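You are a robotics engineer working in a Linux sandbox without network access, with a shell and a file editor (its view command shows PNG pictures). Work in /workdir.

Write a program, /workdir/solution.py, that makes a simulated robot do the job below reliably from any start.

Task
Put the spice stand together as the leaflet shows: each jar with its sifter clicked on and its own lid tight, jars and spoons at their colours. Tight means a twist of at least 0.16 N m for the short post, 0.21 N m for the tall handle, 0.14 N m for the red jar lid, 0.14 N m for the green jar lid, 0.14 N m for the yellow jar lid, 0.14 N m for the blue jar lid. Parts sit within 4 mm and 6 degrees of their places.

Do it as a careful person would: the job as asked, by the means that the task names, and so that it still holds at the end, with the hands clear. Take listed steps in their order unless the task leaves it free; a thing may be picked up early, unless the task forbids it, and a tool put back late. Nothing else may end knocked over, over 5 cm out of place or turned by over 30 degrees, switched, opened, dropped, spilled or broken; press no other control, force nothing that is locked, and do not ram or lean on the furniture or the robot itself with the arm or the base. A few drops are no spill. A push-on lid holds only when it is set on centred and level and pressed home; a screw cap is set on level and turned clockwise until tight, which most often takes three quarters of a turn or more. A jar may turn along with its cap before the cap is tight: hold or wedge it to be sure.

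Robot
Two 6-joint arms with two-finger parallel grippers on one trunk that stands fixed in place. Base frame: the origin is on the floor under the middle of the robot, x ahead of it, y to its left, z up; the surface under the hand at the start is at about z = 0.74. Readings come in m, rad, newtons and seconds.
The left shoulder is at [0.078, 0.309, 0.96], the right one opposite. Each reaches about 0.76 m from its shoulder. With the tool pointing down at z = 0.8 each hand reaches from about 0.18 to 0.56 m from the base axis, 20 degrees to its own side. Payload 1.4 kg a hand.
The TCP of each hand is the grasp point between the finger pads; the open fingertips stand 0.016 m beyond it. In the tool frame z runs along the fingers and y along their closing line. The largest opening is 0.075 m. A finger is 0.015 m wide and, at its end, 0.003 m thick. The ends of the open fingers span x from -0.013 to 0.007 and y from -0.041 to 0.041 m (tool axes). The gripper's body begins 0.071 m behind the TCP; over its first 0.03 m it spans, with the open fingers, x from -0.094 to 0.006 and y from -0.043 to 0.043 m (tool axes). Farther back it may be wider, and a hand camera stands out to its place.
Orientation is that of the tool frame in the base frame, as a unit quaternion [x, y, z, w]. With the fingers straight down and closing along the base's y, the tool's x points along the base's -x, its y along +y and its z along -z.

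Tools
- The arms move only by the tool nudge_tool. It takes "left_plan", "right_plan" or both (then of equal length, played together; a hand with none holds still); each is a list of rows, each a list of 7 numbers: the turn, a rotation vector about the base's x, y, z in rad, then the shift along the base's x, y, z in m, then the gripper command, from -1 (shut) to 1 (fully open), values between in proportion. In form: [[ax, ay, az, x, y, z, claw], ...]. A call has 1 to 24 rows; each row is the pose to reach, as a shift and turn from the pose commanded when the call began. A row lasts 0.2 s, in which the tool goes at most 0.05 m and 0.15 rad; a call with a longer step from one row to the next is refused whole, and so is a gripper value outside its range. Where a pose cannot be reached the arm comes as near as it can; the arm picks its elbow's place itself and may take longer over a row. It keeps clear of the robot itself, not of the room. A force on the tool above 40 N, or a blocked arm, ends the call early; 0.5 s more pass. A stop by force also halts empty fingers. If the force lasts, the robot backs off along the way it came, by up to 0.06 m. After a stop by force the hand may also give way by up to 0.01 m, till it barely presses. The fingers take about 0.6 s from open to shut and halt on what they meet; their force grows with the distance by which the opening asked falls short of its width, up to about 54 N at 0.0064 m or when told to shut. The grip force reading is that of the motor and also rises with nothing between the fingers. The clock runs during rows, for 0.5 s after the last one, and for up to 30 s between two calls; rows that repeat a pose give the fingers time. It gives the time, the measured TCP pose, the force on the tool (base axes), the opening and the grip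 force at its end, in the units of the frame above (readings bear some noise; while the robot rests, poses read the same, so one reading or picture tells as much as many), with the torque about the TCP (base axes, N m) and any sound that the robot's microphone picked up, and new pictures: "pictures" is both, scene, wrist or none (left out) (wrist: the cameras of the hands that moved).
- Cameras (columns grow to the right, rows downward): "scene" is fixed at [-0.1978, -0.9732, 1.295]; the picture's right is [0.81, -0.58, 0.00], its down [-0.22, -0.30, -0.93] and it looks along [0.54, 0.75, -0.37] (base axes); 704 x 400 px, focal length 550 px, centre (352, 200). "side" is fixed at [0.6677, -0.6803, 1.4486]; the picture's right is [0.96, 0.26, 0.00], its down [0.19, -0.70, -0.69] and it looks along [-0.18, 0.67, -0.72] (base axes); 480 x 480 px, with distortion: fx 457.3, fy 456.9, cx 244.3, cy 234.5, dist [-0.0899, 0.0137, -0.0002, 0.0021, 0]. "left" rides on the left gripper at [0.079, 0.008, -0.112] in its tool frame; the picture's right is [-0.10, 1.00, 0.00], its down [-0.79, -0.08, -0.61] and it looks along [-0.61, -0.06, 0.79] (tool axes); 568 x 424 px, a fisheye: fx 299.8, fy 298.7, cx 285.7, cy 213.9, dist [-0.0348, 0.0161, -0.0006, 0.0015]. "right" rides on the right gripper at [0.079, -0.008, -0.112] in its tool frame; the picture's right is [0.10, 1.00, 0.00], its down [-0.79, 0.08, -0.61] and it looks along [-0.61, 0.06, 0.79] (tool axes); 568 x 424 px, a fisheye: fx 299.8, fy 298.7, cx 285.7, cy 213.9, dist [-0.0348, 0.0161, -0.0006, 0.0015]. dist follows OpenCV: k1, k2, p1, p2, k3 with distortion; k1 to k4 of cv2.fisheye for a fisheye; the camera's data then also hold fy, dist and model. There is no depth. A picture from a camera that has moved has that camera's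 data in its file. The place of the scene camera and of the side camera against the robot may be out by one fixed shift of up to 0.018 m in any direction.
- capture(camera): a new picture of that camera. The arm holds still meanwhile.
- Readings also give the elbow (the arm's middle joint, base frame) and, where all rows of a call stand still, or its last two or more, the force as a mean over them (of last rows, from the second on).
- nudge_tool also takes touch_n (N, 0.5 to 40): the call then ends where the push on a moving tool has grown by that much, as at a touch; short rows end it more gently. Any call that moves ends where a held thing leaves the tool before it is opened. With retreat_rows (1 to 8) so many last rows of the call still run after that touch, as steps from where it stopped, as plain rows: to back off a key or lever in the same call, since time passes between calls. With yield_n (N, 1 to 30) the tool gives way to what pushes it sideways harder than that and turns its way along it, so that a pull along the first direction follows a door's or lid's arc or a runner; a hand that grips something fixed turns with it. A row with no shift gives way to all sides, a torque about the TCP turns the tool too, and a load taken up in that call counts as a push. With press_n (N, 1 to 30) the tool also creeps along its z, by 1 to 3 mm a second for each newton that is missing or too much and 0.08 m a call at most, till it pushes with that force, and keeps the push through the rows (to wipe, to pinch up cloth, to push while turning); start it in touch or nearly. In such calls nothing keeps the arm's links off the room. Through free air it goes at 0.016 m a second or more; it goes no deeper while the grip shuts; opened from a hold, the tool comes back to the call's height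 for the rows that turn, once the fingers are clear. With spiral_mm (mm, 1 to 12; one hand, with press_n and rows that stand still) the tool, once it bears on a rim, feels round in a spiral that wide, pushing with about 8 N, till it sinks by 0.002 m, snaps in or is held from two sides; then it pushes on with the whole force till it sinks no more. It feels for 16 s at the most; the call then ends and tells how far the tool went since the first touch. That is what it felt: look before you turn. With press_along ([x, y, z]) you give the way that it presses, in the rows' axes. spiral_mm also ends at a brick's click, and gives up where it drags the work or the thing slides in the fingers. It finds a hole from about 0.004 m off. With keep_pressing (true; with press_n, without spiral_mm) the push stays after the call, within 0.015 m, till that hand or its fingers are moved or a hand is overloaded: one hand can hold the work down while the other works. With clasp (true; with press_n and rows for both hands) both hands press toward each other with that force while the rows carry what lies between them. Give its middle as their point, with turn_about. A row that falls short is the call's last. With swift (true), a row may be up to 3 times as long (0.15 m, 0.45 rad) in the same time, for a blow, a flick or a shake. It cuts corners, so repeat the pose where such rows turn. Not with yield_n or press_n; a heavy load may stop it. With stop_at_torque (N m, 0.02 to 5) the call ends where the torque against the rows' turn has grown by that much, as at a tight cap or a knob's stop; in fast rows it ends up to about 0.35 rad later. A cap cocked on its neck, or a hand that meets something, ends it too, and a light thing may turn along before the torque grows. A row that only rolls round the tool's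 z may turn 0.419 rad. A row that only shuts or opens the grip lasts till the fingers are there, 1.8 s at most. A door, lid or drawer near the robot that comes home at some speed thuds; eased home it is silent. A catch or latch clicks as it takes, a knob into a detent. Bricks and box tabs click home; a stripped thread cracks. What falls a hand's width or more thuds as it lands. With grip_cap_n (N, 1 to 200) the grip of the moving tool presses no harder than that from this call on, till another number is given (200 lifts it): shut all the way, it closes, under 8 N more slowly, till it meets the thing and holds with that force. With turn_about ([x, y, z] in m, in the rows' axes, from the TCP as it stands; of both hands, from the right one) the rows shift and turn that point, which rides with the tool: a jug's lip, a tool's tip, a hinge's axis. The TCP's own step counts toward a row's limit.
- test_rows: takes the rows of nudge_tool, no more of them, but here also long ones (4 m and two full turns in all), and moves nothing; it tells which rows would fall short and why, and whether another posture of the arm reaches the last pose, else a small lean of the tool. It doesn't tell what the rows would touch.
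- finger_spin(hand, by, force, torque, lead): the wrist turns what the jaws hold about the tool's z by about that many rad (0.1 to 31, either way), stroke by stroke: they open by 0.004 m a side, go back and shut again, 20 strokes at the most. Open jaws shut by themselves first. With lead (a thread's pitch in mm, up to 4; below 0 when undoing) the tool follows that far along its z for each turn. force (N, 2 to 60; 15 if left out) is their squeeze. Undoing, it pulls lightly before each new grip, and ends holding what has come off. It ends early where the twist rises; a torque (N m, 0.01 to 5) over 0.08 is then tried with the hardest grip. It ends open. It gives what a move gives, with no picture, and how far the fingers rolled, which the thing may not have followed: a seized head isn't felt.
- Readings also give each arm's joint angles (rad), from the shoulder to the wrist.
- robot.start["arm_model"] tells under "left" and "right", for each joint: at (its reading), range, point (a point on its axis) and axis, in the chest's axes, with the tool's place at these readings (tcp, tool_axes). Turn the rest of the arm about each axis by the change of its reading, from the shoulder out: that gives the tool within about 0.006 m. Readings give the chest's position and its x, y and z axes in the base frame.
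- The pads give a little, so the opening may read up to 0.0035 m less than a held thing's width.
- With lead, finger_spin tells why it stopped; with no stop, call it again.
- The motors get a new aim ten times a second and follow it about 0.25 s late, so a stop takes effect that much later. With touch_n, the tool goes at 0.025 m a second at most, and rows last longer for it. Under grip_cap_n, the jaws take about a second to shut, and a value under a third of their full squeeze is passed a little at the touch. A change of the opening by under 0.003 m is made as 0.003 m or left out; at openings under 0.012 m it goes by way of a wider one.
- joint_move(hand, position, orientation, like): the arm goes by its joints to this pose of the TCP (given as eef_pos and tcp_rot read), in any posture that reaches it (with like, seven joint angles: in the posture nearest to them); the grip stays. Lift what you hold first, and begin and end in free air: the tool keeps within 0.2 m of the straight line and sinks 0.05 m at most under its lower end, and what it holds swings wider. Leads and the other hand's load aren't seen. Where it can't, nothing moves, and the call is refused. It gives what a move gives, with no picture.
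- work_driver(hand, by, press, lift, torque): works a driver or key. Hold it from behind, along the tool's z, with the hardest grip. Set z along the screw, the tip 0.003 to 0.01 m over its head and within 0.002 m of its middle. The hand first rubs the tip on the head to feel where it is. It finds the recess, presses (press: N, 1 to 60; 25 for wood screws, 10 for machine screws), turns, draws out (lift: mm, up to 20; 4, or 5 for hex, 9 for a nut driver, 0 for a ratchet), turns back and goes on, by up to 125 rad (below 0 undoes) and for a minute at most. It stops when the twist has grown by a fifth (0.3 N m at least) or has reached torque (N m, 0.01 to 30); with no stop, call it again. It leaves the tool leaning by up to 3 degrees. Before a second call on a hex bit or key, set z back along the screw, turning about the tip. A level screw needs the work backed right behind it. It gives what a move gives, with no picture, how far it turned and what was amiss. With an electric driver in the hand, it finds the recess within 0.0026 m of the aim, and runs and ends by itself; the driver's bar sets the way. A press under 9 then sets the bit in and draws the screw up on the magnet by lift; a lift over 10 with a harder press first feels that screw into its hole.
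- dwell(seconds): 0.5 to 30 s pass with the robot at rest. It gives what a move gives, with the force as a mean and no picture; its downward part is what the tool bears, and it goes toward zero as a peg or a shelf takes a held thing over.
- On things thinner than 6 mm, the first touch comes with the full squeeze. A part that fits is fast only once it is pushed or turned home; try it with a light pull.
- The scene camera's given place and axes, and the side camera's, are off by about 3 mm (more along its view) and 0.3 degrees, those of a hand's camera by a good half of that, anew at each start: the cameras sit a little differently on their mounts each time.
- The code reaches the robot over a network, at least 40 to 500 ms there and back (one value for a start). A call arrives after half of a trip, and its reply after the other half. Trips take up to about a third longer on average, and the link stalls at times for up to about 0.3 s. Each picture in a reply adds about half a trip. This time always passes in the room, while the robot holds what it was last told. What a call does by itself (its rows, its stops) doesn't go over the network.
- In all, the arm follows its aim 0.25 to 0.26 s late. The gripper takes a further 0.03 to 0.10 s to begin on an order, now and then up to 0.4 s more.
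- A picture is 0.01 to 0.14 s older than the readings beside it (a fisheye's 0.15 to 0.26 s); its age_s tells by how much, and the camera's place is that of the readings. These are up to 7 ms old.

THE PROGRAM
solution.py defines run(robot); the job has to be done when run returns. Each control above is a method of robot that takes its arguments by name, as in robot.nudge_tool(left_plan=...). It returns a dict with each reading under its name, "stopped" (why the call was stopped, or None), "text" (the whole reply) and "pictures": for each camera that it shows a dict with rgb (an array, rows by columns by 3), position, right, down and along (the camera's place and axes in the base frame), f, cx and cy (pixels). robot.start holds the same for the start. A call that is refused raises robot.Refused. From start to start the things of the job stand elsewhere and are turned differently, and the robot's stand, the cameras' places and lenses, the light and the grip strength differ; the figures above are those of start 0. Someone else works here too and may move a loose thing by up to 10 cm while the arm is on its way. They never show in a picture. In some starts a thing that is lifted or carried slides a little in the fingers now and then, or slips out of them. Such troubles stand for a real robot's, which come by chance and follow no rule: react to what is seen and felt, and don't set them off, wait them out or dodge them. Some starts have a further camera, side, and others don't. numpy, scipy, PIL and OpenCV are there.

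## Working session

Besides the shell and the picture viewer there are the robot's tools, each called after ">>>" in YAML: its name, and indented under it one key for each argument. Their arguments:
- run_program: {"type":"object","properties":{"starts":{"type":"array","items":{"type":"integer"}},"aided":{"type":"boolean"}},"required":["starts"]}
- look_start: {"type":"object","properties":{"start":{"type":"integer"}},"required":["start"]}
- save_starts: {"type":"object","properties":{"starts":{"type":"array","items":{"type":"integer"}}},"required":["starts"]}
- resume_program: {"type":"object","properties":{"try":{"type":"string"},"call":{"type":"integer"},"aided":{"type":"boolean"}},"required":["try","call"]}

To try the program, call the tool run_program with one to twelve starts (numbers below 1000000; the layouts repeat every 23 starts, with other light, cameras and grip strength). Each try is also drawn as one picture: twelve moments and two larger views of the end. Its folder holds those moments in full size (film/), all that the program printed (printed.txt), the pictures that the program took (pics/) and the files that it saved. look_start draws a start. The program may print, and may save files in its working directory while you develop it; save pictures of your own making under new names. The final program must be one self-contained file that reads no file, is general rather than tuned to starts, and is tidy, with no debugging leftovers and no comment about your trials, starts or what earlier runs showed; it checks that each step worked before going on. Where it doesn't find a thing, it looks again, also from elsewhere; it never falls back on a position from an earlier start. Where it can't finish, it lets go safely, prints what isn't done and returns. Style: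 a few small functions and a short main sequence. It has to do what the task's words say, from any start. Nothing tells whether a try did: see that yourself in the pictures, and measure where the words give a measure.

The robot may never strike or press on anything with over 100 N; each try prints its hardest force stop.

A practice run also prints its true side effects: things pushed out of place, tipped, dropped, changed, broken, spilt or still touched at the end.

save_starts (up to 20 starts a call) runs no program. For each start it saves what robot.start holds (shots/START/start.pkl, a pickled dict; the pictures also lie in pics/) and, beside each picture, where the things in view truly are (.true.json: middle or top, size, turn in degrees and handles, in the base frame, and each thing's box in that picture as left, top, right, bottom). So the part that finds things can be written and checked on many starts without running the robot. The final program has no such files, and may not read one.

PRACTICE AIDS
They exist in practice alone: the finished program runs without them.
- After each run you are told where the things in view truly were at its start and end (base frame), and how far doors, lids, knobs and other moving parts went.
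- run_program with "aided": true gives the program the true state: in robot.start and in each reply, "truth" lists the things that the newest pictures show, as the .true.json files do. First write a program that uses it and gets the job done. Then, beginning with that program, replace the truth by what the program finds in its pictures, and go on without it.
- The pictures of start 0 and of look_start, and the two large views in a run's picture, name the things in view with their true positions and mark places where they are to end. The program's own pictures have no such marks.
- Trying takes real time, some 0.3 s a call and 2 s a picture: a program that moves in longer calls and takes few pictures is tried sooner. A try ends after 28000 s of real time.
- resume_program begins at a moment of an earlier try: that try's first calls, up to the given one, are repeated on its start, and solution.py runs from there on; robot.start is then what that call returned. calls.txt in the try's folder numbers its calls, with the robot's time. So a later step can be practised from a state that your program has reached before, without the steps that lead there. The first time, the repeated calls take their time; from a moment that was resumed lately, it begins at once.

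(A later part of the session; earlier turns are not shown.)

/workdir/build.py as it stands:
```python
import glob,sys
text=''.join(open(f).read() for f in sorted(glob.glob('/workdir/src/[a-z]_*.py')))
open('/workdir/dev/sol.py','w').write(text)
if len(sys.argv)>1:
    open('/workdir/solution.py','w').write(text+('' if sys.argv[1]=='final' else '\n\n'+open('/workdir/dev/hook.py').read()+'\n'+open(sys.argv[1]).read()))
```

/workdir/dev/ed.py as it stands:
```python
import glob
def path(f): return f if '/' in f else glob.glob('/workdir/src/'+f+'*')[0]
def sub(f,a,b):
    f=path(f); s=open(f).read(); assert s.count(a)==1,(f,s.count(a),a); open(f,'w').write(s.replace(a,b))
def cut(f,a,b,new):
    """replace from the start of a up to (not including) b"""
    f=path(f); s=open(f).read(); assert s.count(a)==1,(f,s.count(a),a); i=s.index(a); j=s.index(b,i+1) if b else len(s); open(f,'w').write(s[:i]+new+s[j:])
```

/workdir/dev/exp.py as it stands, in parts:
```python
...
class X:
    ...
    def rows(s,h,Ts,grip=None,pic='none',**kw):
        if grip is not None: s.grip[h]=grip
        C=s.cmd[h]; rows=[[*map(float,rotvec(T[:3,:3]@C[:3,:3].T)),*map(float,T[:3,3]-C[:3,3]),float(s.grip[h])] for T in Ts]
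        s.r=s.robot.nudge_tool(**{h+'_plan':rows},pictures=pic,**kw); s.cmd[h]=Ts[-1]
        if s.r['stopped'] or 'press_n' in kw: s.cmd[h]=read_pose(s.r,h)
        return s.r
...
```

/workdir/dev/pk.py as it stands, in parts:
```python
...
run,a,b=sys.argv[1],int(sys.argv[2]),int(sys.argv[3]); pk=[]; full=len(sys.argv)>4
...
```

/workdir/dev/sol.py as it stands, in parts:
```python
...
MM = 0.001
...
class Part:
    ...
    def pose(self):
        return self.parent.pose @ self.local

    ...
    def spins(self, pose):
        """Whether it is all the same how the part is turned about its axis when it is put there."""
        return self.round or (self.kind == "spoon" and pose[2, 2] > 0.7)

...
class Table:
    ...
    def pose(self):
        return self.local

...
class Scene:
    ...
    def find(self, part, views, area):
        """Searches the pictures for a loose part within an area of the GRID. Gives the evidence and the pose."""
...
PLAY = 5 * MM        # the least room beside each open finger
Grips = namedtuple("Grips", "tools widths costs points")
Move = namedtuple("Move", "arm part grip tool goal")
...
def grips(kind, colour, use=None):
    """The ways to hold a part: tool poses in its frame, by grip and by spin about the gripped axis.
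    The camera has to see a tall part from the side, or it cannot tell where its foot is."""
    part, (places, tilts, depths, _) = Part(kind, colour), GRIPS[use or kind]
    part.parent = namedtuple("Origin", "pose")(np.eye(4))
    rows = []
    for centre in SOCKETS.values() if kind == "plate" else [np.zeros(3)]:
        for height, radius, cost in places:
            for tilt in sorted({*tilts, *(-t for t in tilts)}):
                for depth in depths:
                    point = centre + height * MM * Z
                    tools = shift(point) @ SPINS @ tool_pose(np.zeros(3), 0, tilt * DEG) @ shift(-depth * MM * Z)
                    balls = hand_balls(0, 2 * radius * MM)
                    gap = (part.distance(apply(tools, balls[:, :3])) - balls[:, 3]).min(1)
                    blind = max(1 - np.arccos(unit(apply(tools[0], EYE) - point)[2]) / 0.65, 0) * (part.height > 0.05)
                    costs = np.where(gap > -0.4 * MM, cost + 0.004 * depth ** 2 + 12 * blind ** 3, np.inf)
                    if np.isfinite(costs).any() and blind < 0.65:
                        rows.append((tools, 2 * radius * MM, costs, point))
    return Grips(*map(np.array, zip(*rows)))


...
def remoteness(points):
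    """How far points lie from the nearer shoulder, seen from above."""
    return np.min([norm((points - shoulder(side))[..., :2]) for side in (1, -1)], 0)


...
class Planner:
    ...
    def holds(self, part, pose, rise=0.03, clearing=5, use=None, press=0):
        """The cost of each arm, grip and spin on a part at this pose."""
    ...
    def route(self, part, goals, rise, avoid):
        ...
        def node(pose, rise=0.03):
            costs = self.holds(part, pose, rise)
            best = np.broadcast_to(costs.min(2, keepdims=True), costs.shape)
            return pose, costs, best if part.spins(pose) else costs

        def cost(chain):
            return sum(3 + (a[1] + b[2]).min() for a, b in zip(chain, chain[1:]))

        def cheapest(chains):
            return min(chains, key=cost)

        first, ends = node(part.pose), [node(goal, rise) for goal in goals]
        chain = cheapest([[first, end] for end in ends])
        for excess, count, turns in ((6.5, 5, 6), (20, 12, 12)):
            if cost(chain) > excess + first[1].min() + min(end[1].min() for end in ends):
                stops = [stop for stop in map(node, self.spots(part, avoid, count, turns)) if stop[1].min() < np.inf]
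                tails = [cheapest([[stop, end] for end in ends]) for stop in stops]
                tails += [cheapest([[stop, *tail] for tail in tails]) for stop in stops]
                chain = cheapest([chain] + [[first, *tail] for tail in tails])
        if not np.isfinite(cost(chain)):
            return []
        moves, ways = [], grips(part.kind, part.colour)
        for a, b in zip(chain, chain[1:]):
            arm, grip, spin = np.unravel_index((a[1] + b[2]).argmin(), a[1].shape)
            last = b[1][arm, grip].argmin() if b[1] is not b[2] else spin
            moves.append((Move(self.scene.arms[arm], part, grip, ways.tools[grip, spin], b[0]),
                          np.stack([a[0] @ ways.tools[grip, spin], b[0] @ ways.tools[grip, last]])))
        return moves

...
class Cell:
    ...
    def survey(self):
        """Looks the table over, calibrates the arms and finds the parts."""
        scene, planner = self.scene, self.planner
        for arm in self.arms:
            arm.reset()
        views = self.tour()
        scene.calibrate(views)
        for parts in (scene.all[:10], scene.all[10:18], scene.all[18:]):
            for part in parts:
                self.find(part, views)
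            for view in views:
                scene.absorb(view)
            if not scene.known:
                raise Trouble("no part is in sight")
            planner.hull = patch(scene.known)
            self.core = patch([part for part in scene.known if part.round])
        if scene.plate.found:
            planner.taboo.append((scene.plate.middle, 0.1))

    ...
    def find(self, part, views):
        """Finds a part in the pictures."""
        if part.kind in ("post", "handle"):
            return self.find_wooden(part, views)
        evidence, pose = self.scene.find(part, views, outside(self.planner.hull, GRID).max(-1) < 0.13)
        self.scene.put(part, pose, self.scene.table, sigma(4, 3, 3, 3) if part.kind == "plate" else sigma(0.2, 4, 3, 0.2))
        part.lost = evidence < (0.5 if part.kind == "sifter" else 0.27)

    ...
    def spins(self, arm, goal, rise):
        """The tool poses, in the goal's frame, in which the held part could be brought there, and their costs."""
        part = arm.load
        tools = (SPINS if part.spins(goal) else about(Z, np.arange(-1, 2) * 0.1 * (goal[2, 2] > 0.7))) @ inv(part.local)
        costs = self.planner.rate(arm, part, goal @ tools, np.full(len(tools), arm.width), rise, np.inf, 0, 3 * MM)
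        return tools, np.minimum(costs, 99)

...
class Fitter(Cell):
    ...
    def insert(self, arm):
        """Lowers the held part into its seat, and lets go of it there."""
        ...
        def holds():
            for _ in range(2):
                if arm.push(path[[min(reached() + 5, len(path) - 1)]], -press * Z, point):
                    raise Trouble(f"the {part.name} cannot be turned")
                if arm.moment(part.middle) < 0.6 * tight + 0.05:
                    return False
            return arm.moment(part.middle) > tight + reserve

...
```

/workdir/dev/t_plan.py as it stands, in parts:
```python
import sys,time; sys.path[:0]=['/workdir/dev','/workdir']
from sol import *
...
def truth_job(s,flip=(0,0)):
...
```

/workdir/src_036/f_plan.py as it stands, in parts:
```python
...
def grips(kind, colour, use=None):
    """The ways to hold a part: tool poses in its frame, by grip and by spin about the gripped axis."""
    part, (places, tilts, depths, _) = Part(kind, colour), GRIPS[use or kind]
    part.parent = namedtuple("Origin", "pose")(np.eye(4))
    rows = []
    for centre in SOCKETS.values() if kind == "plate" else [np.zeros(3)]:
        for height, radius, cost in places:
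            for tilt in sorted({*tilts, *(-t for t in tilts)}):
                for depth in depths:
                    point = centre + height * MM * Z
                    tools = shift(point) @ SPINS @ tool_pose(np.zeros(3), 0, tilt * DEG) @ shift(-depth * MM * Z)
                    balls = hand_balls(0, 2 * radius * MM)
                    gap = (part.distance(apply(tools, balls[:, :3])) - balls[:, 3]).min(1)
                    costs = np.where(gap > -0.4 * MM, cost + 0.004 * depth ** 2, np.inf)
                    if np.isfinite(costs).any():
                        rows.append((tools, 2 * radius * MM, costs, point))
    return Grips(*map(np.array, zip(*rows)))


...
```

>>> run_program:
  starts: [0,11,8,14,2,5]

```text
start 0: the program ran to its end; ended at 251 s after 101 calls; force stops 0; side effects: none; picture: runs/039_start0/film.png
truly, at the start (base frame, m): spice stand base middle [0.499, -0.066, 0.754], turned -89.0 degrees; holder plate middle [0.664, 0.133, 0.763], turned -87.0 degrees; paprika spice jar middle [0.364, -0.202, 0.785], turned 170.0 degrees; red measuring spoon middle [0.369, 0.142, 0.746], turned -170.0 degrees; sage spice jar middle [0.476, -0.197, 0.785], turned -96.0 degrees; green measuring spoon middle [0.432, 0.171, 0.746], turned -176.0 degrees; mustard spice jar middle [0.598, -0.253, 0.785], turned -66.0 degrees; yellow measuring spoon middle [0.493, 0.155, 0.745], turned 179.0 degrees; allspice spice jar middle [0.63, -0.095, 0.785], turned -21.0 degrees; blue measuring spoon middle [0.54, 0.166, 0.745], turned 168.0 degrees; short post middle [0.728, -0.205, 0.753], turned -90.0 degrees; tall handle middle [0.718, -0.025, 0.753], turned 13.0 degrees; white sifter middle [0.372, 0.044, 0.744], turned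 -84.0 degrees; red jar lid middle [0.588, -0.339, 0.75], turned -97.0 degrees; white sifter middle [0.45, 0.058, 0.744], turned 82.0 degrees; green jar lid middle [0.696, -0.314, 0.75], turned -90.0 degrees
truly, at the end (base frame, m): spice stand base middle [0.499, -0.066, 0.754], turned -89.0 degrees; holder plate middle [0.664, 0.133, 0.763], turned -87.0 degrees; paprika spice jar middle [0.364, -0.202, 0.785], turned 170.0 degrees; red measuring spoon middle [0.369, 0.142, 0.746], turned -170.0 degrees; sage spice jar middle [0.476, -0.197, 0.785], turned -96.0 degrees; green measuring spoon middle [0.432, 0.171, 0.746], turned -176.0 degrees; mustard spice jar middle [0.642, -0.319, 0.785], turned -71.0 degrees; yellow measuring spoon middle [0.493, 0.155, 0.745], turned 179.0 degrees; allspice spice jar middle [0.63, -0.095, 0.785], turned -21.0 degrees; blue measuring spoon middle [0.54, 0.166, 0.745], turned 168.0 degrees; short post middle [0.728, -0.205, 0.753], turned -90.0 degrees; tall handle middle [0.718, -0.025, 0.753], turned 13.0 degrees; white sifter middle [0.372, 0.044, 0.744], turned -84.0 degrees; red jar lid middle [0.588, -0.339, 0.75], turned -97.0 degrees; white sifter middle [0.45, 0.058, 0.744], turned 82.0 degrees; green jar lid middle [0.696, -0.314, 0.75], turned -90.0 degrees
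[60 165s] TROUBLE something has been moved
[101 251s] END real 215 cpu 28 pics 47 moves 102 MB 219

start 11: the program ran to its end; ended at 337 s after 145 calls; force stops 0; side effects: none; picture: runs/039_start11/film.png
truly, at the start (base frame, m): spice stand base middle [0.507, 0.089, 0.754], turned -47.0 degrees; holder plate middle [0.374, 0.247, 0.761], turned -52.0 degrees; paprika spice jar middle [0.438, -0.104, 0.785], turned 74.0 degrees; red measuring spoon middle [0.203, 0.087, 0.746], turned -134.0 degrees; sage spice jar middle [0.534, -0.073, 0.785], turned -54.0 degrees; green measuring spoon middle [0.272, 0.188, 0.746], turned -129.0 degrees; mustard spice jar middle [0.594, -0.022, 0.785], turned -40.0 degrees; yellow measuring spoon middle [0.302, 0.23, 0.745], turned -129.0 degrees; allspice spice jar middle [0.681, -0.008, 0.785], turned -56.0 degrees; blue measuring spoon middle [0.33, 0.268, 0.745], turned -129.0 degrees; short post middle [0.646, 0.113, 0.753], turned -42.0 degrees; tall handle middle [0.402, -0.006, 0.753], turned -86.0 degrees; white sifter middle [0.298, 0.003, 0.744], turned 130.0 degrees; red jar lid middle [0.641, -0.074, 0.75], turned 133.0 degrees; white sifter middle [0.333, 0.092, 0.744], turned 134.0 degrees; green jar lid middle [0.738, 0.072, 0.75], turned -157.0 degrees
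truly, at the end (base frame, m): spice stand base middle [0.507, 0.089, 0.754], turned -47.0 degrees; holder plate middle [0.374, 0.247, 0.761], turned -52.0 degrees; paprika spice jar middle [0.438, -0.104, 0.785], turned 74.0 degrees; red measuring spoon middle [0.195, 0.088, 0.746], turned -130.0 degrees; sage spice jar middle [0.534, -0.073, 0.785], turned -54.0 degrees; green measuring spoon middle [0.272, 0.188, 0.746], turned -129.0 degrees; mustard spice jar middle [0.594, -0.022, 0.785], turned -40.0 degrees; yellow measuring spoon middle [0.302, 0.23, 0.745], turned -129.0 degrees; allspice spice jar middle [0.681, -0.008, 0.785], turned -56.0 degrees; blue measuring spoon middle [0.33, 0.268, 0.745], turned -129.0 degrees; short post middle [0.646, 0.113, 0.753], turned -42.0 degrees; tall handle middle [0.401, -0.007, 0.753], turned -85.0 degrees; white sifter middle [0.274, 0.035, 0.744], turned 134.0 degrees; red jar lid middle [0.641, -0.074, 0.75], turned 133.0 degrees; white sifter middle [0.333, 0.092, 0.744], turned 134.0 degrees; green jar lid middle [0.696, 0.082, 0.75], turned -158.0 degrees
[145 337s] END real 279 cpu 32 pics 57 moves 150 MB 215

start 8: the program ran to its end; ended at 341 s after 145 calls; force stops 0; side effects: none; picture: runs/039_start8/film.png
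truly, at the start (base frame, m): spice stand base middle [0.455, -0.075, 0.754], turned -90.0 degrees; holder plate middle [0.604, 0.124, 0.763], turned -93.0 degrees; paprika spice jar middle [0.33, -0.174, 0.785], turned 176.0 degrees; red measuring spoon middle [0.327, 0.164, 0.746], turned -172.0 degrees; sage spice jar middle [0.41, -0.212, 0.785], turned 175.0 degrees; green measuring spoon middle [0.387, 0.16, 0.746], turned 180.0 degrees; mustard spice jar middle [0.479, -0.206, 0.785], turned -97.0 degrees; yellow measuring spoon middle [0.435, 0.166, 0.745], turned -177.0 degrees; allspice spice jar middle [0.637, -0.148, 0.785], turned -77.0 degrees; blue measuring spoon middle [0.488, 0.168, 0.745], turned -179.0 degrees; short post middle [0.654, -0.055, 0.753], turned 97.0 degrees; tall handle middle [0.732, -0.295, 0.753], turned -94.0 degrees; white sifter middle [0.322, -0.022, 0.744], turned 119.0 degrees; red jar lid middle [0.512, -0.324, 0.75], turned 80.0 degrees; white sifter middle [0.383, 0.044, 0.744], turned 76.0 degrees; green jar lid middle [0.556, -0.224, 0.75], turned 83.0 degrees
truly, at the end (base frame, m): spice stand base middle [0.455, -0.075, 0.754], turned -90.0 degrees; holder plate middle [0.604, 0.124, 0.763], turned -93.0 degrees; paprika spice jar middle [0.33, -0.174, 0.785], turned 176.0 degrees; red measuring spoon middle [0.327, 0.164, 0.746], turned -172.0 degrees; sage spice jar middle [0.41, -0.212, 0.785], turned 175.0 degrees; green measuring spoon middle [0.387, 0.16, 0.746], turned 180.0 degrees; mustard spice jar middle [0.477, -0.205, 0.785], turned -97.0 degrees; yellow measuring spoon middle [0.435, 0.166, 0.745], turned -177.0 degrees; allspice spice jar middle [0.637, -0.148, 0.785], turned -77.0 degrees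; blue measuring spoon middle [0.488, 0.168, 0.745], turned -179.0 degrees; short post middle [0.654, -0.055, 0.753], turned 97.0 degrees; tall handle middle [0.727, -0.292, 0.753], turned -90.0 degrees; white sifter middle [0.322, -0.022, 0.744], turned 119.0 degrees; red jar lid middle [0.512, -0.324, 0.75], turned 80.0 degrees; white sifter middle [0.383, 0.044, 0.744], turned 76.0 degrees; green jar lid middle [0.514, -0.232, 0.75], turned 75.0 degrees
[145 341s] END real 274 cpu 31 pics 58 moves 149 MB 219

start 14: the program ran to its end; ended at 2753 s after 1210 calls; force stops 1, the hardest at 40 N; side effects: none; picture: runs/039_start14/film.png
truly, at the start (base frame, m): spice stand base middle [0.515, -0.036, 0.754], turned -90.0 degrees; holder plate middle [0.697, 0.151, 0.763], turned -88.0 degrees; paprika spice jar middle [0.384, -0.194, 0.785], turned 5.0 degrees; red measuring spoon middle [0.359, 0.22, 0.746], turned -179.0 degrees; sage spice jar middle [0.38, -0.115, 0.785], turned -95.0 degrees; green measuring spoon middle [0.429, 0.218, 0.746], turned 175.0 degrees; mustard spice jar middle [0.502, -0.178, 0.785], turned 102.0 degrees; yellow measuring spoon middle [0.48, 0.205, 0.745], turned 178.0 degrees; allspice spice jar middle [0.619, -0.185, 0.785], turned -157.0 degrees; blue measuring spoon middle [0.57, 0.198, 0.745], turned -174.0 degrees; short post middle [0.742, -0.083, 0.753], turned -166.0 degrees; tall handle middle [0.375, 0.021, 0.753], turned 170.0 degrees; white sifter middle [0.368, 0.113, 0.744], turned 22.0 degrees; red jar lid middle [0.66, -0.297, 0.75], turned 3.0 degrees; white sifter middle [0.438, 0.106, 0.744], turned 107.0 degrees; green jar lid middle [0.709, -0.224, 0.75], turned 63.0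 degrees
truly, at the end (base frame, m): spice stand base middle [0.434, -0.073, 0.754], turned -91.0 degrees; holder plate middle [0.697, 0.151, 0.763], turned -88.0 degrees; paprika spice jar middle [0.384, -0.194, 0.785], turned 5.0 degrees; red measuring spoon middle [0.359, 0.22, 0.746], turned -179.0 degrees; sage spice jar middle [0.538, -0.281, 0.785], turned -87.0 degrees; green measuring spoon middle [0.429, 0.218, 0.746], turned 175.0 degrees; mustard spice jar middle [0.374, 0.055, 0.785], turned 86.0 degrees; yellow measuring spoon middle [0.48, 0.205, 0.745], turned 178.0 degrees; allspice spice jar middle [0.548, -0.121, 0.763], turned -77.0 degrees; blue measuring spoon middle [0.57, 0.198, 0.745], turned -174.0 degrees; short post middle [0.434, -0.073, 0.786], turned -156.0 degrees; tall handle middle [0.651, 0.014, 0.753], turned -147.0 degrees; white sifter middle [0.368, 0.113, 0.744], turned 22.0 degrees; red jar lid middle [0.66, -0.297, 0.75], turned 3.0 degrees; white sifter middle [0.438, 0.106, 0.744], turned 107.0 degrees; green jar lid middle [0.609, -0.24, 0.75], turned 66.0 degrees
[416 963s] TROUBLE the post does not slide
[740 1680s] TROUBLE something has been moved
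[935 2116s] TROUBLE the post does not enter its seat
[1210 2753s] END real 2164 cpu 145 pics 395 moves 1578 MB 234

start 2: the program ran to its end; ended at 641 s after 282 calls; force stops 0; side effects: none; picture: runs/039_start2/film.png
truly, at the start (base frame, m): spice stand base middle [0.506, -0.078, 0.754], turned -89.0 degrees; holder plate middle [0.576, 0.129, 0.763], turned -173.0 degrees; paprika spice jar middle [0.367, -0.153, 0.785], turned 11.0 degrees; red measuring spoon middle [0.385, 0.165, 0.746], turned 178.0 degrees; sage spice jar middle [0.496, -0.231, 0.785], turned -85.0 degrees; green measuring spoon middle [0.437, 0.16, 0.746], turned 180.0 degrees; mustard spice jar middle [0.603, -0.231, 0.785], turned -58.0 degrees; yellow measuring spoon middle [0.491, 0.164, 0.746], turned 179.0 degrees; allspice spice jar middle [0.646, -0.013, 0.785], turned -64.0 degrees; blue measuring spoon middle [0.554, 0.174, 0.745], turned -173.0 degrees; short post middle [0.732, -0.032, 0.753], turned -91.0 degrees; tall handle middle [0.725, -0.346, 0.753], turned -82.0 degrees; white sifter middle [0.361, 0.052, 0.744], turned 16.0 degrees; red jar lid middle [0.539, -0.323, 0.75], turned -16.0 degrees; white sifter middle [0.44, 0.067, 0.744], turned 68.0 degrees; green jar lid middle [0.755, -0.24, 0.75], turned -23.0 degrees
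truly, at the end (base frame, m): spice stand base middle [0.438, -0.085, 0.754], turned -93.0 degrees; holder plate middle [0.576, 0.129, 0.763], turned -173.0 degrees; paprika spice jar middle [0.616, -0.316, 0.785], turned -4.0 degrees; red measuring spoon middle [0.385, 0.165, 0.746], turned 178.0 degrees; sage spice jar middle [0.496, -0.231, 0.785], turned -85.0 degrees; green measuring spoon middle [0.437, 0.16, 0.746], turned 180.0 degrees; mustard spice jar middle [0.603, -0.231, 0.785], turned -58.0 degrees; yellow measuring spoon middle [0.491, 0.164, 0.746], turned 179.0 degrees; allspice spice jar middle [0.646, -0.013, 0.785], turned -64.0 degrees; blue measuring spoon middle [0.554, 0.174, 0.745], turned -173.0 degrees; short post middle [0.438, -0.085, 0.786], turned -137.0 degrees; tall handle middle [0.725, -0.346, 0.753], turned -82.0 degrees; white sifter middle [0.361, 0.052, 0.744], turned 16.0 degrees; red jar lid middle [0.539, -0.323, 0.75], turned -16.0 degrees; white sifter middle [0.44, 0.067, 0.744], turned 68.0 degrees; green jar lid middle [0.755, -0.24, 0.75], turned -23.0 degrees
[282 640s] END real 538 cpu 42 pics 81 moves 374 MB 217

start 5: the program ran to its end; ended at 676 s after 336 calls; force stops 0; side effects: none; picture: runs/039_start5/film.png
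truly, at the start (base frame, m): spice stand base middle [0.451, -0.004, 0.754], turned -42.0 degrees; holder plate middle [0.414, 0.244, 0.763], turned -45.0 degrees; paprika spice jar middle [0.385, -0.132, 0.785], turned 7.0 degrees; red measuring spoon middle [0.233, 0.015, 0.746], turned -147.0 degrees; sage spice jar middle [0.496, -0.14, 0.785], turned -49.0 degrees; green measuring spoon middle [0.231, 0.104, 0.746], turned -135.0 degrees; mustard spice jar middle [0.556, -0.089, 0.785], turned -20.0 degrees; yellow measuring spoon middle [0.265, 0.147, 0.745], turned -130.0 degrees; allspice spice jar middle [0.637, -0.003, 0.785], turned -143.0 degrees; blue measuring spoon middle [0.317, 0.171, 0.745], turned -135.0 degrees; short post middle [0.576, 0.144, 0.753], turned -50.0 degrees; tall handle middle [0.436, -0.207, 0.753], turned 171.0 degrees; white sifter middle [0.292, -0.074, 0.744], turned 105.0 degrees; red jar lid middle [0.647, -0.147, 0.75], turned 137.0 degrees; white sifter middle [0.31, 0.035, 0.744], turned 135.0 degrees; green jar lid middle [0.683, -0.058, 0.75], turned 107.0 degrees
truly, at the end (base frame, m): spice stand base middle [0.41, 0.021, 0.754], turned -48.0 degrees; holder plate middle [0.414, 0.244, 0.763], turned -45.0 degrees; paprika spice jar middle [0.385, -0.132, 0.785], turned 7.0 degrees; red measuring spoon middle [0.233, 0.015, 0.746], turned -146.0 degrees; sage spice jar middle [0.496, -0.14, 0.785], turned -49.0 degrees; green measuring spoon middle [0.573, 0.027, 0.746], turned -19.0 degrees; mustard spice jar middle [0.556, -0.089, 0.785], turned -20.0 degrees; yellow measuring spoon middle [0.288, 0.085, 0.745], turned 160.0 degrees; allspice spice jar middle [0.637, -0.003, 0.785], turned -143.0 degrees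; blue measuring spoon middle [0.317, 0.171, 0.745], turned -135.0 degrees; short post middle [0.41, 0.021, 0.786], turned -167.0 degrees; tall handle middle [0.436, -0.207, 0.753], turned 171.0 degrees; white sifter middle [0.292, -0.074, 0.744], turned 105.0 degrees; red jar lid middle [0.647, -0.147, 0.75], turned 137.0 degrees; white sifter middle [0.498, -0.21, 0.744], turned 60.0 degrees; green jar lid middle [0.683, -0.058, 0.75], turned 107.0 degrees
[336 676s] END real 594 cpu 53 pics 93 moves 406 MB 228
```

```bash
cd /workdir; cut -c1-420 /tmp/dry.txt | grep -E '!!|BODY|MISSING|Error'; wc -l /tmp/dry.txt; tail -12 runs/039_start0/log.txt | cut -c1-200; for s in 11 8; do grep -E "CARRY|PULLED|push|TROUBLE|robot" runs/039_start$s/log.txt | cut -c1-170; done
```

```text
7 l:yellow spoon h58 t90 p15 i15>ly l:base h23 t-15 p15>up[0.45 0.1 ] | r:post h30 t-120 p33 i15>ly (l195/0) | (l120/15) | ~5/3.0s | r:red lid h12 t-0 p0>up (l90/10) (l75/0) r:yellow lid PULL p45 (l60/30) l:blue lid PULL p55 (l75/10) | r:yellow spoon h58 t90 p2>ly ~4/0.1s ~5/1.6s !!no hand can bring blue spoon to its place MISSING blue spoon 67s
23 /tmp/dry.txt
[56 151s]   look post 0.64 moved [3.1 0.5 0.1] 2.0deg low: green lid 0.48 yellow jar 0.12
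[56 151s]   look post 0.64 moved [-2.3 -0.6  0. ] 1.6deg low: yellow jar 0.13
[56 151s]   look post 0.62 moved [-0.9  0.2  0.2] 0.2deg low: green lid 0.45 yellow jar 0.01 handle 0.47
[56 151s] SURVEY [] real 146 cpu 23 pics 26 moves 61 MB 219
[58 158s]   look blue jar -1.00 moved [0.1 0.  0.1] 0.0deg low:
[60 165s]   look green jar 0.73 moved [-0.3 -0.1  0.4] 0.0deg low: green lid 0.33 yellow jar 0.05
[60 165s] TROUBLE something has been moved
[62 167s] SEARCH
[98 242s]   find yellow jar 0.54 [0.635, -0.319] up 16
[98 242s]   lost: []
[98 242s] JAR True [626.1 -95.3 785. ] [  1.5  -0.3 100. ]
[101 251s] END real 215 cpu 28 pics 47 moves 102 MB 219
[55 137s] CARRY l green lid PULL t-62 p62 i50 -> up [0.69, 0.08]
[67 169s]   push [-0. -0. -3.] off [ 0.2 -0.7  2.7] rot [-0.1  0.2 -0.2] F [-4.9, 1.7, 6.2] Mz 0.00 axis 0.00
[68 173s]   push [-1.  0. -3.] off [-0.5 -0.5 -0.4] rot [-0.4  0.1 -0.4] F [5.3, -2.9, 1.8] Mz 0.09 axis 0.09
[72 178s] PULLED green lid [-42.2  10.7  -0. ] False
[72 178s] CARRY l handle PULL t64 p35 i34 -> lying [0.42, 0.03]
[80 194s]   push [-0. -0. -3.] off [-16.9  11.3 -18. ] rot [2.8 3.5 0. ] F [-0.5, 1.4, 1.6] Mz 0.01 axis 0.00
[81 198s]   push [-1.  1. -3.] off [-12.1   7.3  -9. ] rot [ 2.1  2.3 -0.2] F [2.9, -3.8, -0.9] Mz 0.04 axis 0.04
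[85 203s] PULLED handle [-49.   40.2   0.2] True
[129 301s] CARRY l sifter PULL t-35 p35 i0 -> up [0.27, 0.04]
[138 322s]   push [-0. -0. -3.] off [-0.5 -0.5  4.7] rot [-0.2 -0.3  0. ] F [-1.0, 1.9, 10.6] Mz 0.01 axis 0.01
[139 326s]   push [-1.  1. -3.] off [-12.4  14.   -7.7] rot [2.8 2.6 0.2] F [0.4, -1.5, -0.1] Mz 0.02 axis 0.02
[143 330s] PULLED sifter [-24.2  32.8   0.2] False
[55 144s] CARRY r green lid PULL t-35 p35 i35 -> up [0.51, -0.23]
[63 164s]   push [-0. -0. -3.] off [-0.3 -1.2  2. ] rot [-0.3  0.2 -0.2] F [-0.5, 0.1, 6.3] Mz 0.02 axis 0.02
[64 167s]   push [-1. -0. -3.] off [-2.2 -0.1 -0.4] rot [0.3 0.6 0.5] F [3.1, 0.1, 2.0] Mz -0.02 axis -0.02
[68 172s] PULLED green lid [-42.6  -8.3   0.1] False
[68 172s] CARRY r handle PULL t122 p35 i34 -> lying [0.64, -0.29]
[81 201s]   push [-0. -0. -3.] off [-8.5 -0.8 -7.2] rot [-0.1  2.2  0. ] F [-2.8, 0.3, 7.1] Mz 0.08 axis 0.08
[82 205s]   push [-1. -0. -3.] off [-16.1  -3.1 -19.5] rot [-0.6  4.  -0.7] F [7.4, 0.0, -0.6] Mz 0.05 axis 0.05
[86 210s] PULLED handle [-65.8  -4.5  -0.3] True
[129 305s] CARRY l sifter PULL t35 p35 i34 -> up [0.55, -0.04]
[138 326s]   push [-0. -0. -3.] off [-2.3  0.6  1.4] rot [ 0.7  0.3 -0.1] F [-3.9, 3.1, 6.3] Mz -0.04 axis -0.04
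[139 330s]   push [-1.  1. -3.] off [-1.8  0.2  0.3] rot [-0.3  0.3 -0.3] F [4.3, -2.2, 2.2] Mz 0.05 axis 0.05
[143 335s] PULLED sifter [-38.1  26.6   0.4] False
```

```bash
cd /workdir && grep -E "CARRY|MOVE|TROUBLE|robot|SEARCH|find|lost|MOUNT|DONE|ROOM|CONFIRM|STROKE" runs/039_start14/log.txt | cut -c1-170 | head -90; cat dev/pk.py
```

```text
[38 75s]   find red spoon 0.06 [0.899, 0.011] axis -177 16
[38 75s]   find handle 0.52 [0.37, 0.026] axis -91 16
[48 120s]   find post 0.47 [0.74, -0.073] axis -167 16
[58 156s] CARRY r green jar h64 t-24 p24 i0 -> up [0.56, -0.25]
[80 196s] CARRY l handle h46 t-135 p48 i0 -> lying [0.61, 0.06]
[101 240s] CARRY r base h23 t-30 p30 i0 -> up [0.42, -0.06]
[116 271s] MOUNT post real 250 cpu 34 pics 46 moves 129 MB 216
[116 271s] CARRY r post PULL t-35 p55 i52 -> lying [0.72, -0.08]
[133 318s] SEARCH
[169 397s]   find red spoon 0.64 [0.351, 0.226] axis -88 16
[169 397s]   find post 0.50 [0.747, -0.077] axis -177 16
[179 431s]   lost: []
[179 431s] CARRY r post PULL t-37 p55 i52 -> lying [0.73, -0.09]
[197 475s] SEARCH
[233 557s]   find post 0.46 [0.746, -0.085] axis -166 16
[243 589s]   lost: []
[243 589s] CARRY r post PULL t-35 p55 i52 -> lying [0.73, -0.09]
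[261 634s] SEARCH
[296 710s]   find post 0.43 [0.762, -0.173] axis -176 16
[303 731s]   lost: []
[303 731s] CARRY r green jar h64 t-24 p23 i0 -> up [0.44, -0.2]
[321 763s] CARRY r blue jar h64 t-35 p34 i0 -> up [0.61, -0.1]
[344 809s] CARRY r post PULL t-45 p45 i43 -> lying [0.74, -0.18]
[359 838s] SEARCH
[395 914s]   find green lid 0.88 [0.666, -0.226] up 16
[395 914s]   find post 0.47 [0.768, -0.172] axis -178 16
[402 934s]   lost: []
[402 934s] CARRY r post PULL t-45 p45 i43 -> lying [0.75, -0.18]
[414 961s]   robot: stopped in row 8 (right hand): the force on the tool passed its limit at 40 N (the readings are from after the stop); the commanded pose is now the me
[416 963s] TROUBLE the post does not slide
[421 969s] MOUNT post real 691 cpu 71 pics 159 moves 415 MB 234
[421 969s] CARRY r post PULL t-45 p45 i43 -> lying [0.72, -0.19]
[439 1004s] SEARCH
[475 1082s]   find green lid 0.90 [0.618, -0.231] up 16
[475 1082s]   find post 0.50 [0.772, -0.199] axis -180 16
[482 1102s]   lost: []
[482 1102s] CARRY r yellow jar h64 t-24 p24 i0 -> up [0.36, 0.06]
[501 1138s] CARRY r post PULL t35 p55 i45 -> lying [0.75, -0.21]
[514 1166s] SEARCH
[549 1240s]   find post 0.50 [0.768, -0.123] axis -177 16
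[556 1260s]   lost: []
[556 1260s] CARRY r post PULL t42 p55 i52 -> lying [0.75, -0.13]
[572 1290s] SEARCH
[607 1367s]   find blue jar 0.53 [0.562, -0.11] axis 12 16
[607 1367s]   find post 0.40 [0.771, -0.11] axis -177 16
[614 1388s]   lost: []
[614 1388s] CARRY r post PULL t31 p62 i62 -> lying [0.76, -0.12]
[631 1426s] SEARCH
[666 1501s]   find post 0.46 [0.77, -0.142] axis 172 16
[673 1522s]   lost: []
[673 1522s] CARRY r post PULL t34 p62 i62 -> lying [0.76, -0.16]
[691 1560s] SEARCH
[726 1635s]   find post 0.39 [0.737, -0.252] axis 156 16
[733 1656s]   lost: []
[733 1656s] CARRY r post h51 t53 p39 i15 -> up [0.4, 0.15]
[740 1680s] TROUBLE something has been moved
[742 1682s] SEARCH
[778 1759s]   lost: []
[778 1759s] MOUNT post real 1237 cpu 117 pics 310 moves 766 MB 234
[778 1759s] CARRY r green jar h64 t-12 p12 i0 -> up [0.54, -0.28]
[799 1799s] MOVE r post h51 t53 p46 i30 -> up [0.43, -0.06]
[935 2116s] TROUBLE the post does not enter its seat
[956 2163s] MOUNT post real 1602 cpu 132 pics 352 moves 1075 MB 234
[956 2163s] MOVE r post h51 t53 p39 i15 -> up [0.43, -0.06]
[1091 2489s] CONFIRM post [ 0.4 -0.1  4.7] tilt 0.7 
[1091 2489s] STROKE post right span 210 tilt 0 cost 2.9
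[1108 2532s]   robot: stopped in row 4 (right hand): the torque grew by the amount asked; the commanded pose is now the measured one
[1123 2565s]   robot: stopped in row 5 (right hand): the torque grew by the amount asked; the commanded pose is now the measured one
[1129 2578s]   robot: stopped in row 4 (right hand): the torque grew by the amount asked; the commanded pose is now the measured one
[1156 2639s]   robot: stopped in row 4 (right hand): the torque grew by the amount asked; the commanded pose is now the measured one
[1207 2746s] CONFIRM post [ 0.2  0.5 -0.6] tilt 0.4 
[1207 2746s] DONE post
"""compact log: pk.py run a b ; pecks are merged into one line"""
import sys,re
run,a,b=sys.argv[1],int(sys.argv[2]),int(sys.argv[3]); pk=[]; full=len(sys.argv)>4
def flush():
    if pk: print('  pecks',' '.join(pk)); pk.clear()
for l in open(f'/workdir/runs/{run}/log.txt'):
    m=re.match(r'\[(\d+) (\d+)s\]\s*(.*)',l)
    if not m or not a<=int(m[1])<=b: continue
    t=re.sub(r'\s+',' ',m[3]).replace('[ ','[').replace(' ]',']')
    if t.startswith('push at'):
        v=[float(x) for x in re.search(r'\[(.*?)\]',t)[1].split()]; pk.append('%.1f,%.1f,%.1f'%tuple(v) if full else '%.1f'%v[2]); continue
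    if t.startswith('settle'): continue
    flush(); print(m[1],t.replace(' low:','').replace('moved ','')[:150] if t.endswith('low:') else t.replace('moved ','')[:150])
flush()
```

```bash
cd /workdir && cat > /tmp/e5.py <<'E'
import sys; sys.path.insert(0,'/workdir/dev')
from ed import *
sub('f_','Grips = namedtuple("Grips", "tools widths costs points")','Grips = namedtuple("Grips", "tools widths costs points blind")')
sub('f_','''    The camera has to see a tall part from the side, or it cannot tell where its foot is."""''','''    To stand a tall part up, the camera has to see it from the side: blind is the cost of seeing less."""''')
sub('f_','''                    costs = np.where(gap > -0.4 * MM, cost + 0.004 * depth ** 2 + 12 * blind ** 3, np.inf)
                    if np.isfinite(costs).any() and blind < 0.65:
                        rows.append((tools, 2 * radius * MM, costs, point))
''','''                    costs = np.where(gap > -0.4 * MM, cost + 0.004 * depth ** 2, np.inf)
                    if np.isfinite(costs).any():
                        rows.append((tools, 2 * radius * MM, costs, point, [12 * blind ** 3 if blind < 0.65 else np.inf]))
''')
sub('f_','''            best = np.broadcast_to(costs.min(2, keepdims=True), costs.shape)
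            return pose, costs, best if part.spins(pose) else costs
''','''            puts = costs + ways.blind if pose[2, 2] > 0.7 else costs
            return pose, costs, puts.min(2, keepdims=True) if part.spins(pose) else puts
''')
sub('f_','''        first, ends = node(part.pose), [node(goal, rise) for goal in goals]
''','''        ways, moves = grips(part.kind, part.colour), []
        first, ends = node(part.pose), [node(goal, rise) for goal in goals]
''')
sub('f_','''        moves, ways = [], grips(part.kind, part.colour)
''','')
sub('f_','last = b[1][arm, grip].argmin() if b[1] is not b[2] else spin','last = b[1][arm, grip].argmin() if part.spins(b[0]) else spin')
sub('f_','min(end[1].min() for end in ends)','min(end[2].min() for end in ends)')
sub('g_','''        for parts in (scene.all[:10], scene.all[10:18], scene.all[18:]):
            for part in parts:
                self.find(part, views)
''','''        for count in (10, 18, 20):
            for part in scene.all[:count]:
                if part.lost:
                    self.find(part, views)
''')
E
python3 /tmp/e5.py && python3 build.py && cat > /tmp/r.py <<'E'
import sys; sys.path[:0]=['/workdir/dev','/workdir']
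from t_plan import *
for s in range(23):
    out=[]
    for f in (0,1):
        job=truth_job(s,(f,f)); sc=job.scene
        for p in (sc.post,sc.handle):
            if remoteness(p.middle)>.64:
                c=job.planner.holds(p,p.pose,clearing=0); out.append('%s%d d%.3f cost %.1f n%d'%(p.name,f,remoteness(p.middle),c.min(),np.isfinite(c).sum()))
    print(s,*sorted(out),sep=' | ')
E
python3 /tmp/r.py; for s in 2 5; do python3 dev/pk.py 039_start$s 56 400 | grep -v "^[0-9]* look" | cut -c1-330 | grep -vE "push|grip"; done; python3 dev/pk.py 039_start14 799 1091 | cut -c1-250
```

```text
0 | handle0 d0.713 cost 3.2 n37 | handle1 d0.713 cost 3.1 n39 | post0 d0.675 cost 3.2 n41 | post1 d0.675 cost 2.9 n40
1
2 | handle0 d0.667 cost 0.8 n23 | handle1 d0.667 cost 0.7 n30 | post0 d0.723 cost 4.8 n10 | post1 d0.723 cost 3.6 n25
3 | handle0 d0.673 cost 0.8 n25 | handle1 d0.673 cost 0.8 n21 | post0 d0.646 cost 1.4 n41 | post1 d0.646 cost 1.8 n41
4 | post0 d0.727 cost 4.1 n13 | post1 d0.727 cost 4.0 n7
5
6 | handle0 d0.689 cost 1.1 n15 | handle1 d0.689 cost 1.1 n14
7
8 | handle0 d0.672 cost 0.8 n18 | handle1 d0.672 cost 0.8 n24 | post0 d0.643 cost 1.5 n93 | post1 d0.643 cost 1.4 n66
9
10 | post0 d0.675 cost 1.2 n24 | post1 d0.675 cost 1.1 n46
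11
12
13 | post0 d0.682 cost 2.1 n12 | post1 d0.682 cost 1.2 n24
14 | post0 d0.716 cost inf n0 | post1 d0.716 cost 3.5 n3
15 | handle0 d0.717 cost 3.9 n22 | handle1 d0.717 cost 4.1 n20
16
17
18 | post0 d0.649 cost 1.8 n92 | post1 d0.649 cost 1.8 n66
19
20 | post0 d0.746 cost 4.0 n3 | post1 d0.746 cost inf n0
21 | handle0 d0.643 cost 0.4 n35 | handle1 d0.643 cost 0.3 n41
22
  pecks 24.8
74 CARRY r base h23 t-15 p15 i0 -> up [0.44, -0.07]
88 MOUNT post real 198 cpu 28 pics 40 moves 92 MB 215
88 CARRY r post h51 t-77 p61 i60 -> lying [0.61, -0.17]
  pecks -3.6
133 MOVE r post h51 t-65 p25 i0 -> up [0.45, -0.07]
133 wander 2 0.0s
152 wander 2 0.0s
  pecks 6.1 5.3
165 CONFIRM post [0.4 -0.1 5.5] tilt 0.3 
165 STROKE post right span 210 tilt 0 cost 2.7
279 CONFIRM post [0.3 0.4 -0.1] tilt 0.2 
279 DONE post
282 END real 538 cpu 42 pics 81 moves 374 MB 217
  pecks -85.8
79 CARRY r sifter h5 t-0 p0 i0 -> up [0.34, -0.11]
  pecks -84.7
101 CARRY l base h23 t-15 p15 i0 -> up [0.41, 0.04]
116 CARRY l green spoon h58 t-90 p15 i15 -> lying [0.57, -0.01]
  pecks 32.6
145 CARRY l yellow spoon h58 t-90 p1 i0 -> lying [0.31, 0.14]
  pecks 31.3
167 MOUNT post real 320 cpu 40 pics 63 moves 178 MB 215
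167 CARRY l post h21 t-120 p30 i0 -> lying [0.26, 0.17]
  pecks -2.1
188 MOVE l post h30 t-65 p29 i15 -> up [0.42, 0.03]
  pecks 5.3 4.6
217 CONFIRM post [0. 0.4 5.7] tilt 0.5 
217 STROKE post left span 195 tilt 15 cost 2.9
286 robot: stopped in row 4 (left hand): the torque grew by the amount asked; the commanded pose is now the measured one
326 robot: stopped in row 5 (left hand): the torque grew by the amount asked; the commanded pose is now the measured one
334 CONFIRM post [0.2 0.7 0.1] tilt 0.3 
334 DONE post
336 END real 594 cpu 53 pics 93 moves 406 MB 228
799 look green jar 0.76 [0.3 0.8 0.1] 0.1deg
799 MOVE r post h51 t53 p46 i30 -> up [0.43, -0.06]
801 look post 0.54 [-2.4 -0.6 0.] 1.4deg
804 look green jar 0.60 [1.4 -1.1 0.1] 0.0deg low: yellow lid 0.40 blue lid 0.32 red lid 0.07 post 0.25
806 look blue jar 0.66 [0. -0. 0.] 0.0deg
808 look post 0.55 [1.8 -2.9 0.] 2.6deg
810 look post 0.60 [-0.2 -1. 0.1] 0.6deg
815 look post 0.50 [-0.7 -0.6 0.] 0.4deg
817 grip 5.9 F 54
819 look post -1.00 [0.4 -2.1 -1.] 0.9deg
822 look post -1.00 [1.2 0.3 1.2] 0.3deg
825 look red jar 0.81 [0. -0. -0.] 0.0deg
828 look post -1.00 [0.6 0. 0.8] 0.2deg
830 look post -1.00 [0.1 -0. -0.2] 0.0deg
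  pecks 10.4 10.4 11.0 10.1 11.0 10.8 10.0 11.1 9.8 10.1 11.1 10.0 11.1 10.9 10.3 11.0 6.2 4.3 3.9
851 look post -1.00 [-0.6 0.7 0.6] 0.2deg
854 look post -1.00 [1.3 -0.4 -0.5] 0.4deg
  pecks 10.6 10.2 10.1 9.7 9.7 10.4 9.8 10.5 3.6 3.7
868 look post -1.00 [-0.8 0.4 0.4] 0.2deg
871 look post -1.00 [0.9 -0.1 -0.1] 0.2deg
  pecks 10.6 9.9 10.7 4.4 3.7
879 look post -1.00 [-0.6 0.2 0.4] 0.2deg
882 look post -1.00 [0.5 0.1 -0.9] 0.2deg
  pecks 10.0 9.2 10.3 9.6 9.9 9.1 5.1 3.4 3.3
896 look post -1.00 [-0.3 0.3 0.6] 0.2deg
899 look post -1.00 [0.7 -0.5 -0.4] 0.2deg
  pecks 10.4 10.0 9.8 9.3 10.2 10.5 9.6 9.5 9.9 9.4 9.9 9.6 10.1 10.3 9.6 10.0 9.3
919 look post -1.00 [-0.3 0.6 1.5] 0.2deg
922 look post -1.00 [0.4 -0.3 -0.9] 0.2deg
  pecks 10.5 10.2 10.2 10.0 10.1 10.8 9.6 10.5 3.8 3.5
934 look post -1.00 [-0.2 0.6 0.7] 0.2deg
935 TROUBLE the post does not enter its seat
942 look post -1.00 [-0.6 -0.2 -1.2] 0.2deg
944 look green jar 0.59 [-0.1 -0. -0.] 0.0deg low: red lid 0.22
947 look blue jar 0.56 [3.1 0.6 0.] 0.8deg low: sifter 0.13 sifter 0.13 sifter 0.25 handle 0.43
950 look post -1.00 [2.3 1.4 3.6] 0.5deg low: red lid 0.12
  pecks -0.3
956 look post 0.58 [0.9 5.4 -0.] 3.6deg
956 MOUNT post real 1602 cpu 132 pics 352 moves 1075 MB 234
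956 MOVE r post h51 t53 p39 i15 -> up [0.43, -0.06]
958 look post 0.52 [-0.2 1.9 -0.] 3.6deg
960 look green jar 0.56 [-0.1 -0.1 -0.] 0.0deg low: red lid 0.12 post 0.44
963 look post 0.57 [2.7 -0.7 0.] 0.4deg
965 look post 0.76 [-0.2 -0.8 0.] 0.7deg
968 look post 0.26 [-0. -0.2 -0.] 0.1deg
970 grip 6.2 F 53
972 look post -1.00 [-0. -2. -0.5] 0.6deg
975 look post -1.00 [0.7 0.5 -0.3] 0.2deg low: blue jar 0.49
978 look red jar 0.70 [0. 0. -0.] 0.0deg
981 look post -1.00 [0.9 0.3 0.5] 0.1deg
983 look post -1.00 [-0.2 0.3 -0.2] 0.1deg
  pecks 13.4 12.7 12.9 13.2 13.7 12.8 13.9 12.8 13.0 13.4 12.7 13.2 14.0 12.5 7.4 6.7
1003 look post -1.00 [-0.2 -0.4 0.3] 0.0deg
1006 look post -1.00 [0.4 -0.3 -0.5] 0.2deg
  pecks 6.8 6.1
1011 look post -1.00 [-0.2 0.4 1.1] 0.2deg
1014 look post -1.00 [0.3 -0.5 -1.1] 0.2deg
  pecks 13.5 13.3 12.9 13.7 13.0 12.6 13.4 12.6 12.6 13.2 12.5 13.5 13.3 12.7 13.1 12.4
1035 look post -1.00 [-0.4 0.9 1.3] 0.2deg
1038 look post -1.00 [0.4 -0.6 -1.] 0.2deg
  pecks 13.4 13.2 12.1 13.6 13.8 12.9 13.1 12.4 12.3 13.4 10.1 6.3 6.3
1054 look post -1.00 [-0.6 0.9 1.] 0.2deg
1057 look post -1.00 [0.3 -0. -0.9] 0.2deg
  pecks 13.5 12.8 13.1 12.3 13.1 12.5 12.8 12.5 12.8 13.3 12.6 13.3 13.0 12.6 13.2 12.5
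1076 look post -1.00 [0.5 -0.3 1.4] 0.2deg
1079 look post -1.00 [-0.1 -0.4 -1.1] 0.1deg
  pecks 13.3 13.5 12.8 13.8 7.3 6.3
1087 look post -1.00 [-0.3 0.2 0.7] 0.2deg
1091 look post 0.89 [-0.5 0.1 -0.3] 0.7deg
1091 CONFIRM post [0.4 -0.1 4.7] tilt 0.7 
1091 STROKE post right span 210 tilt 0 cost 2.9
```

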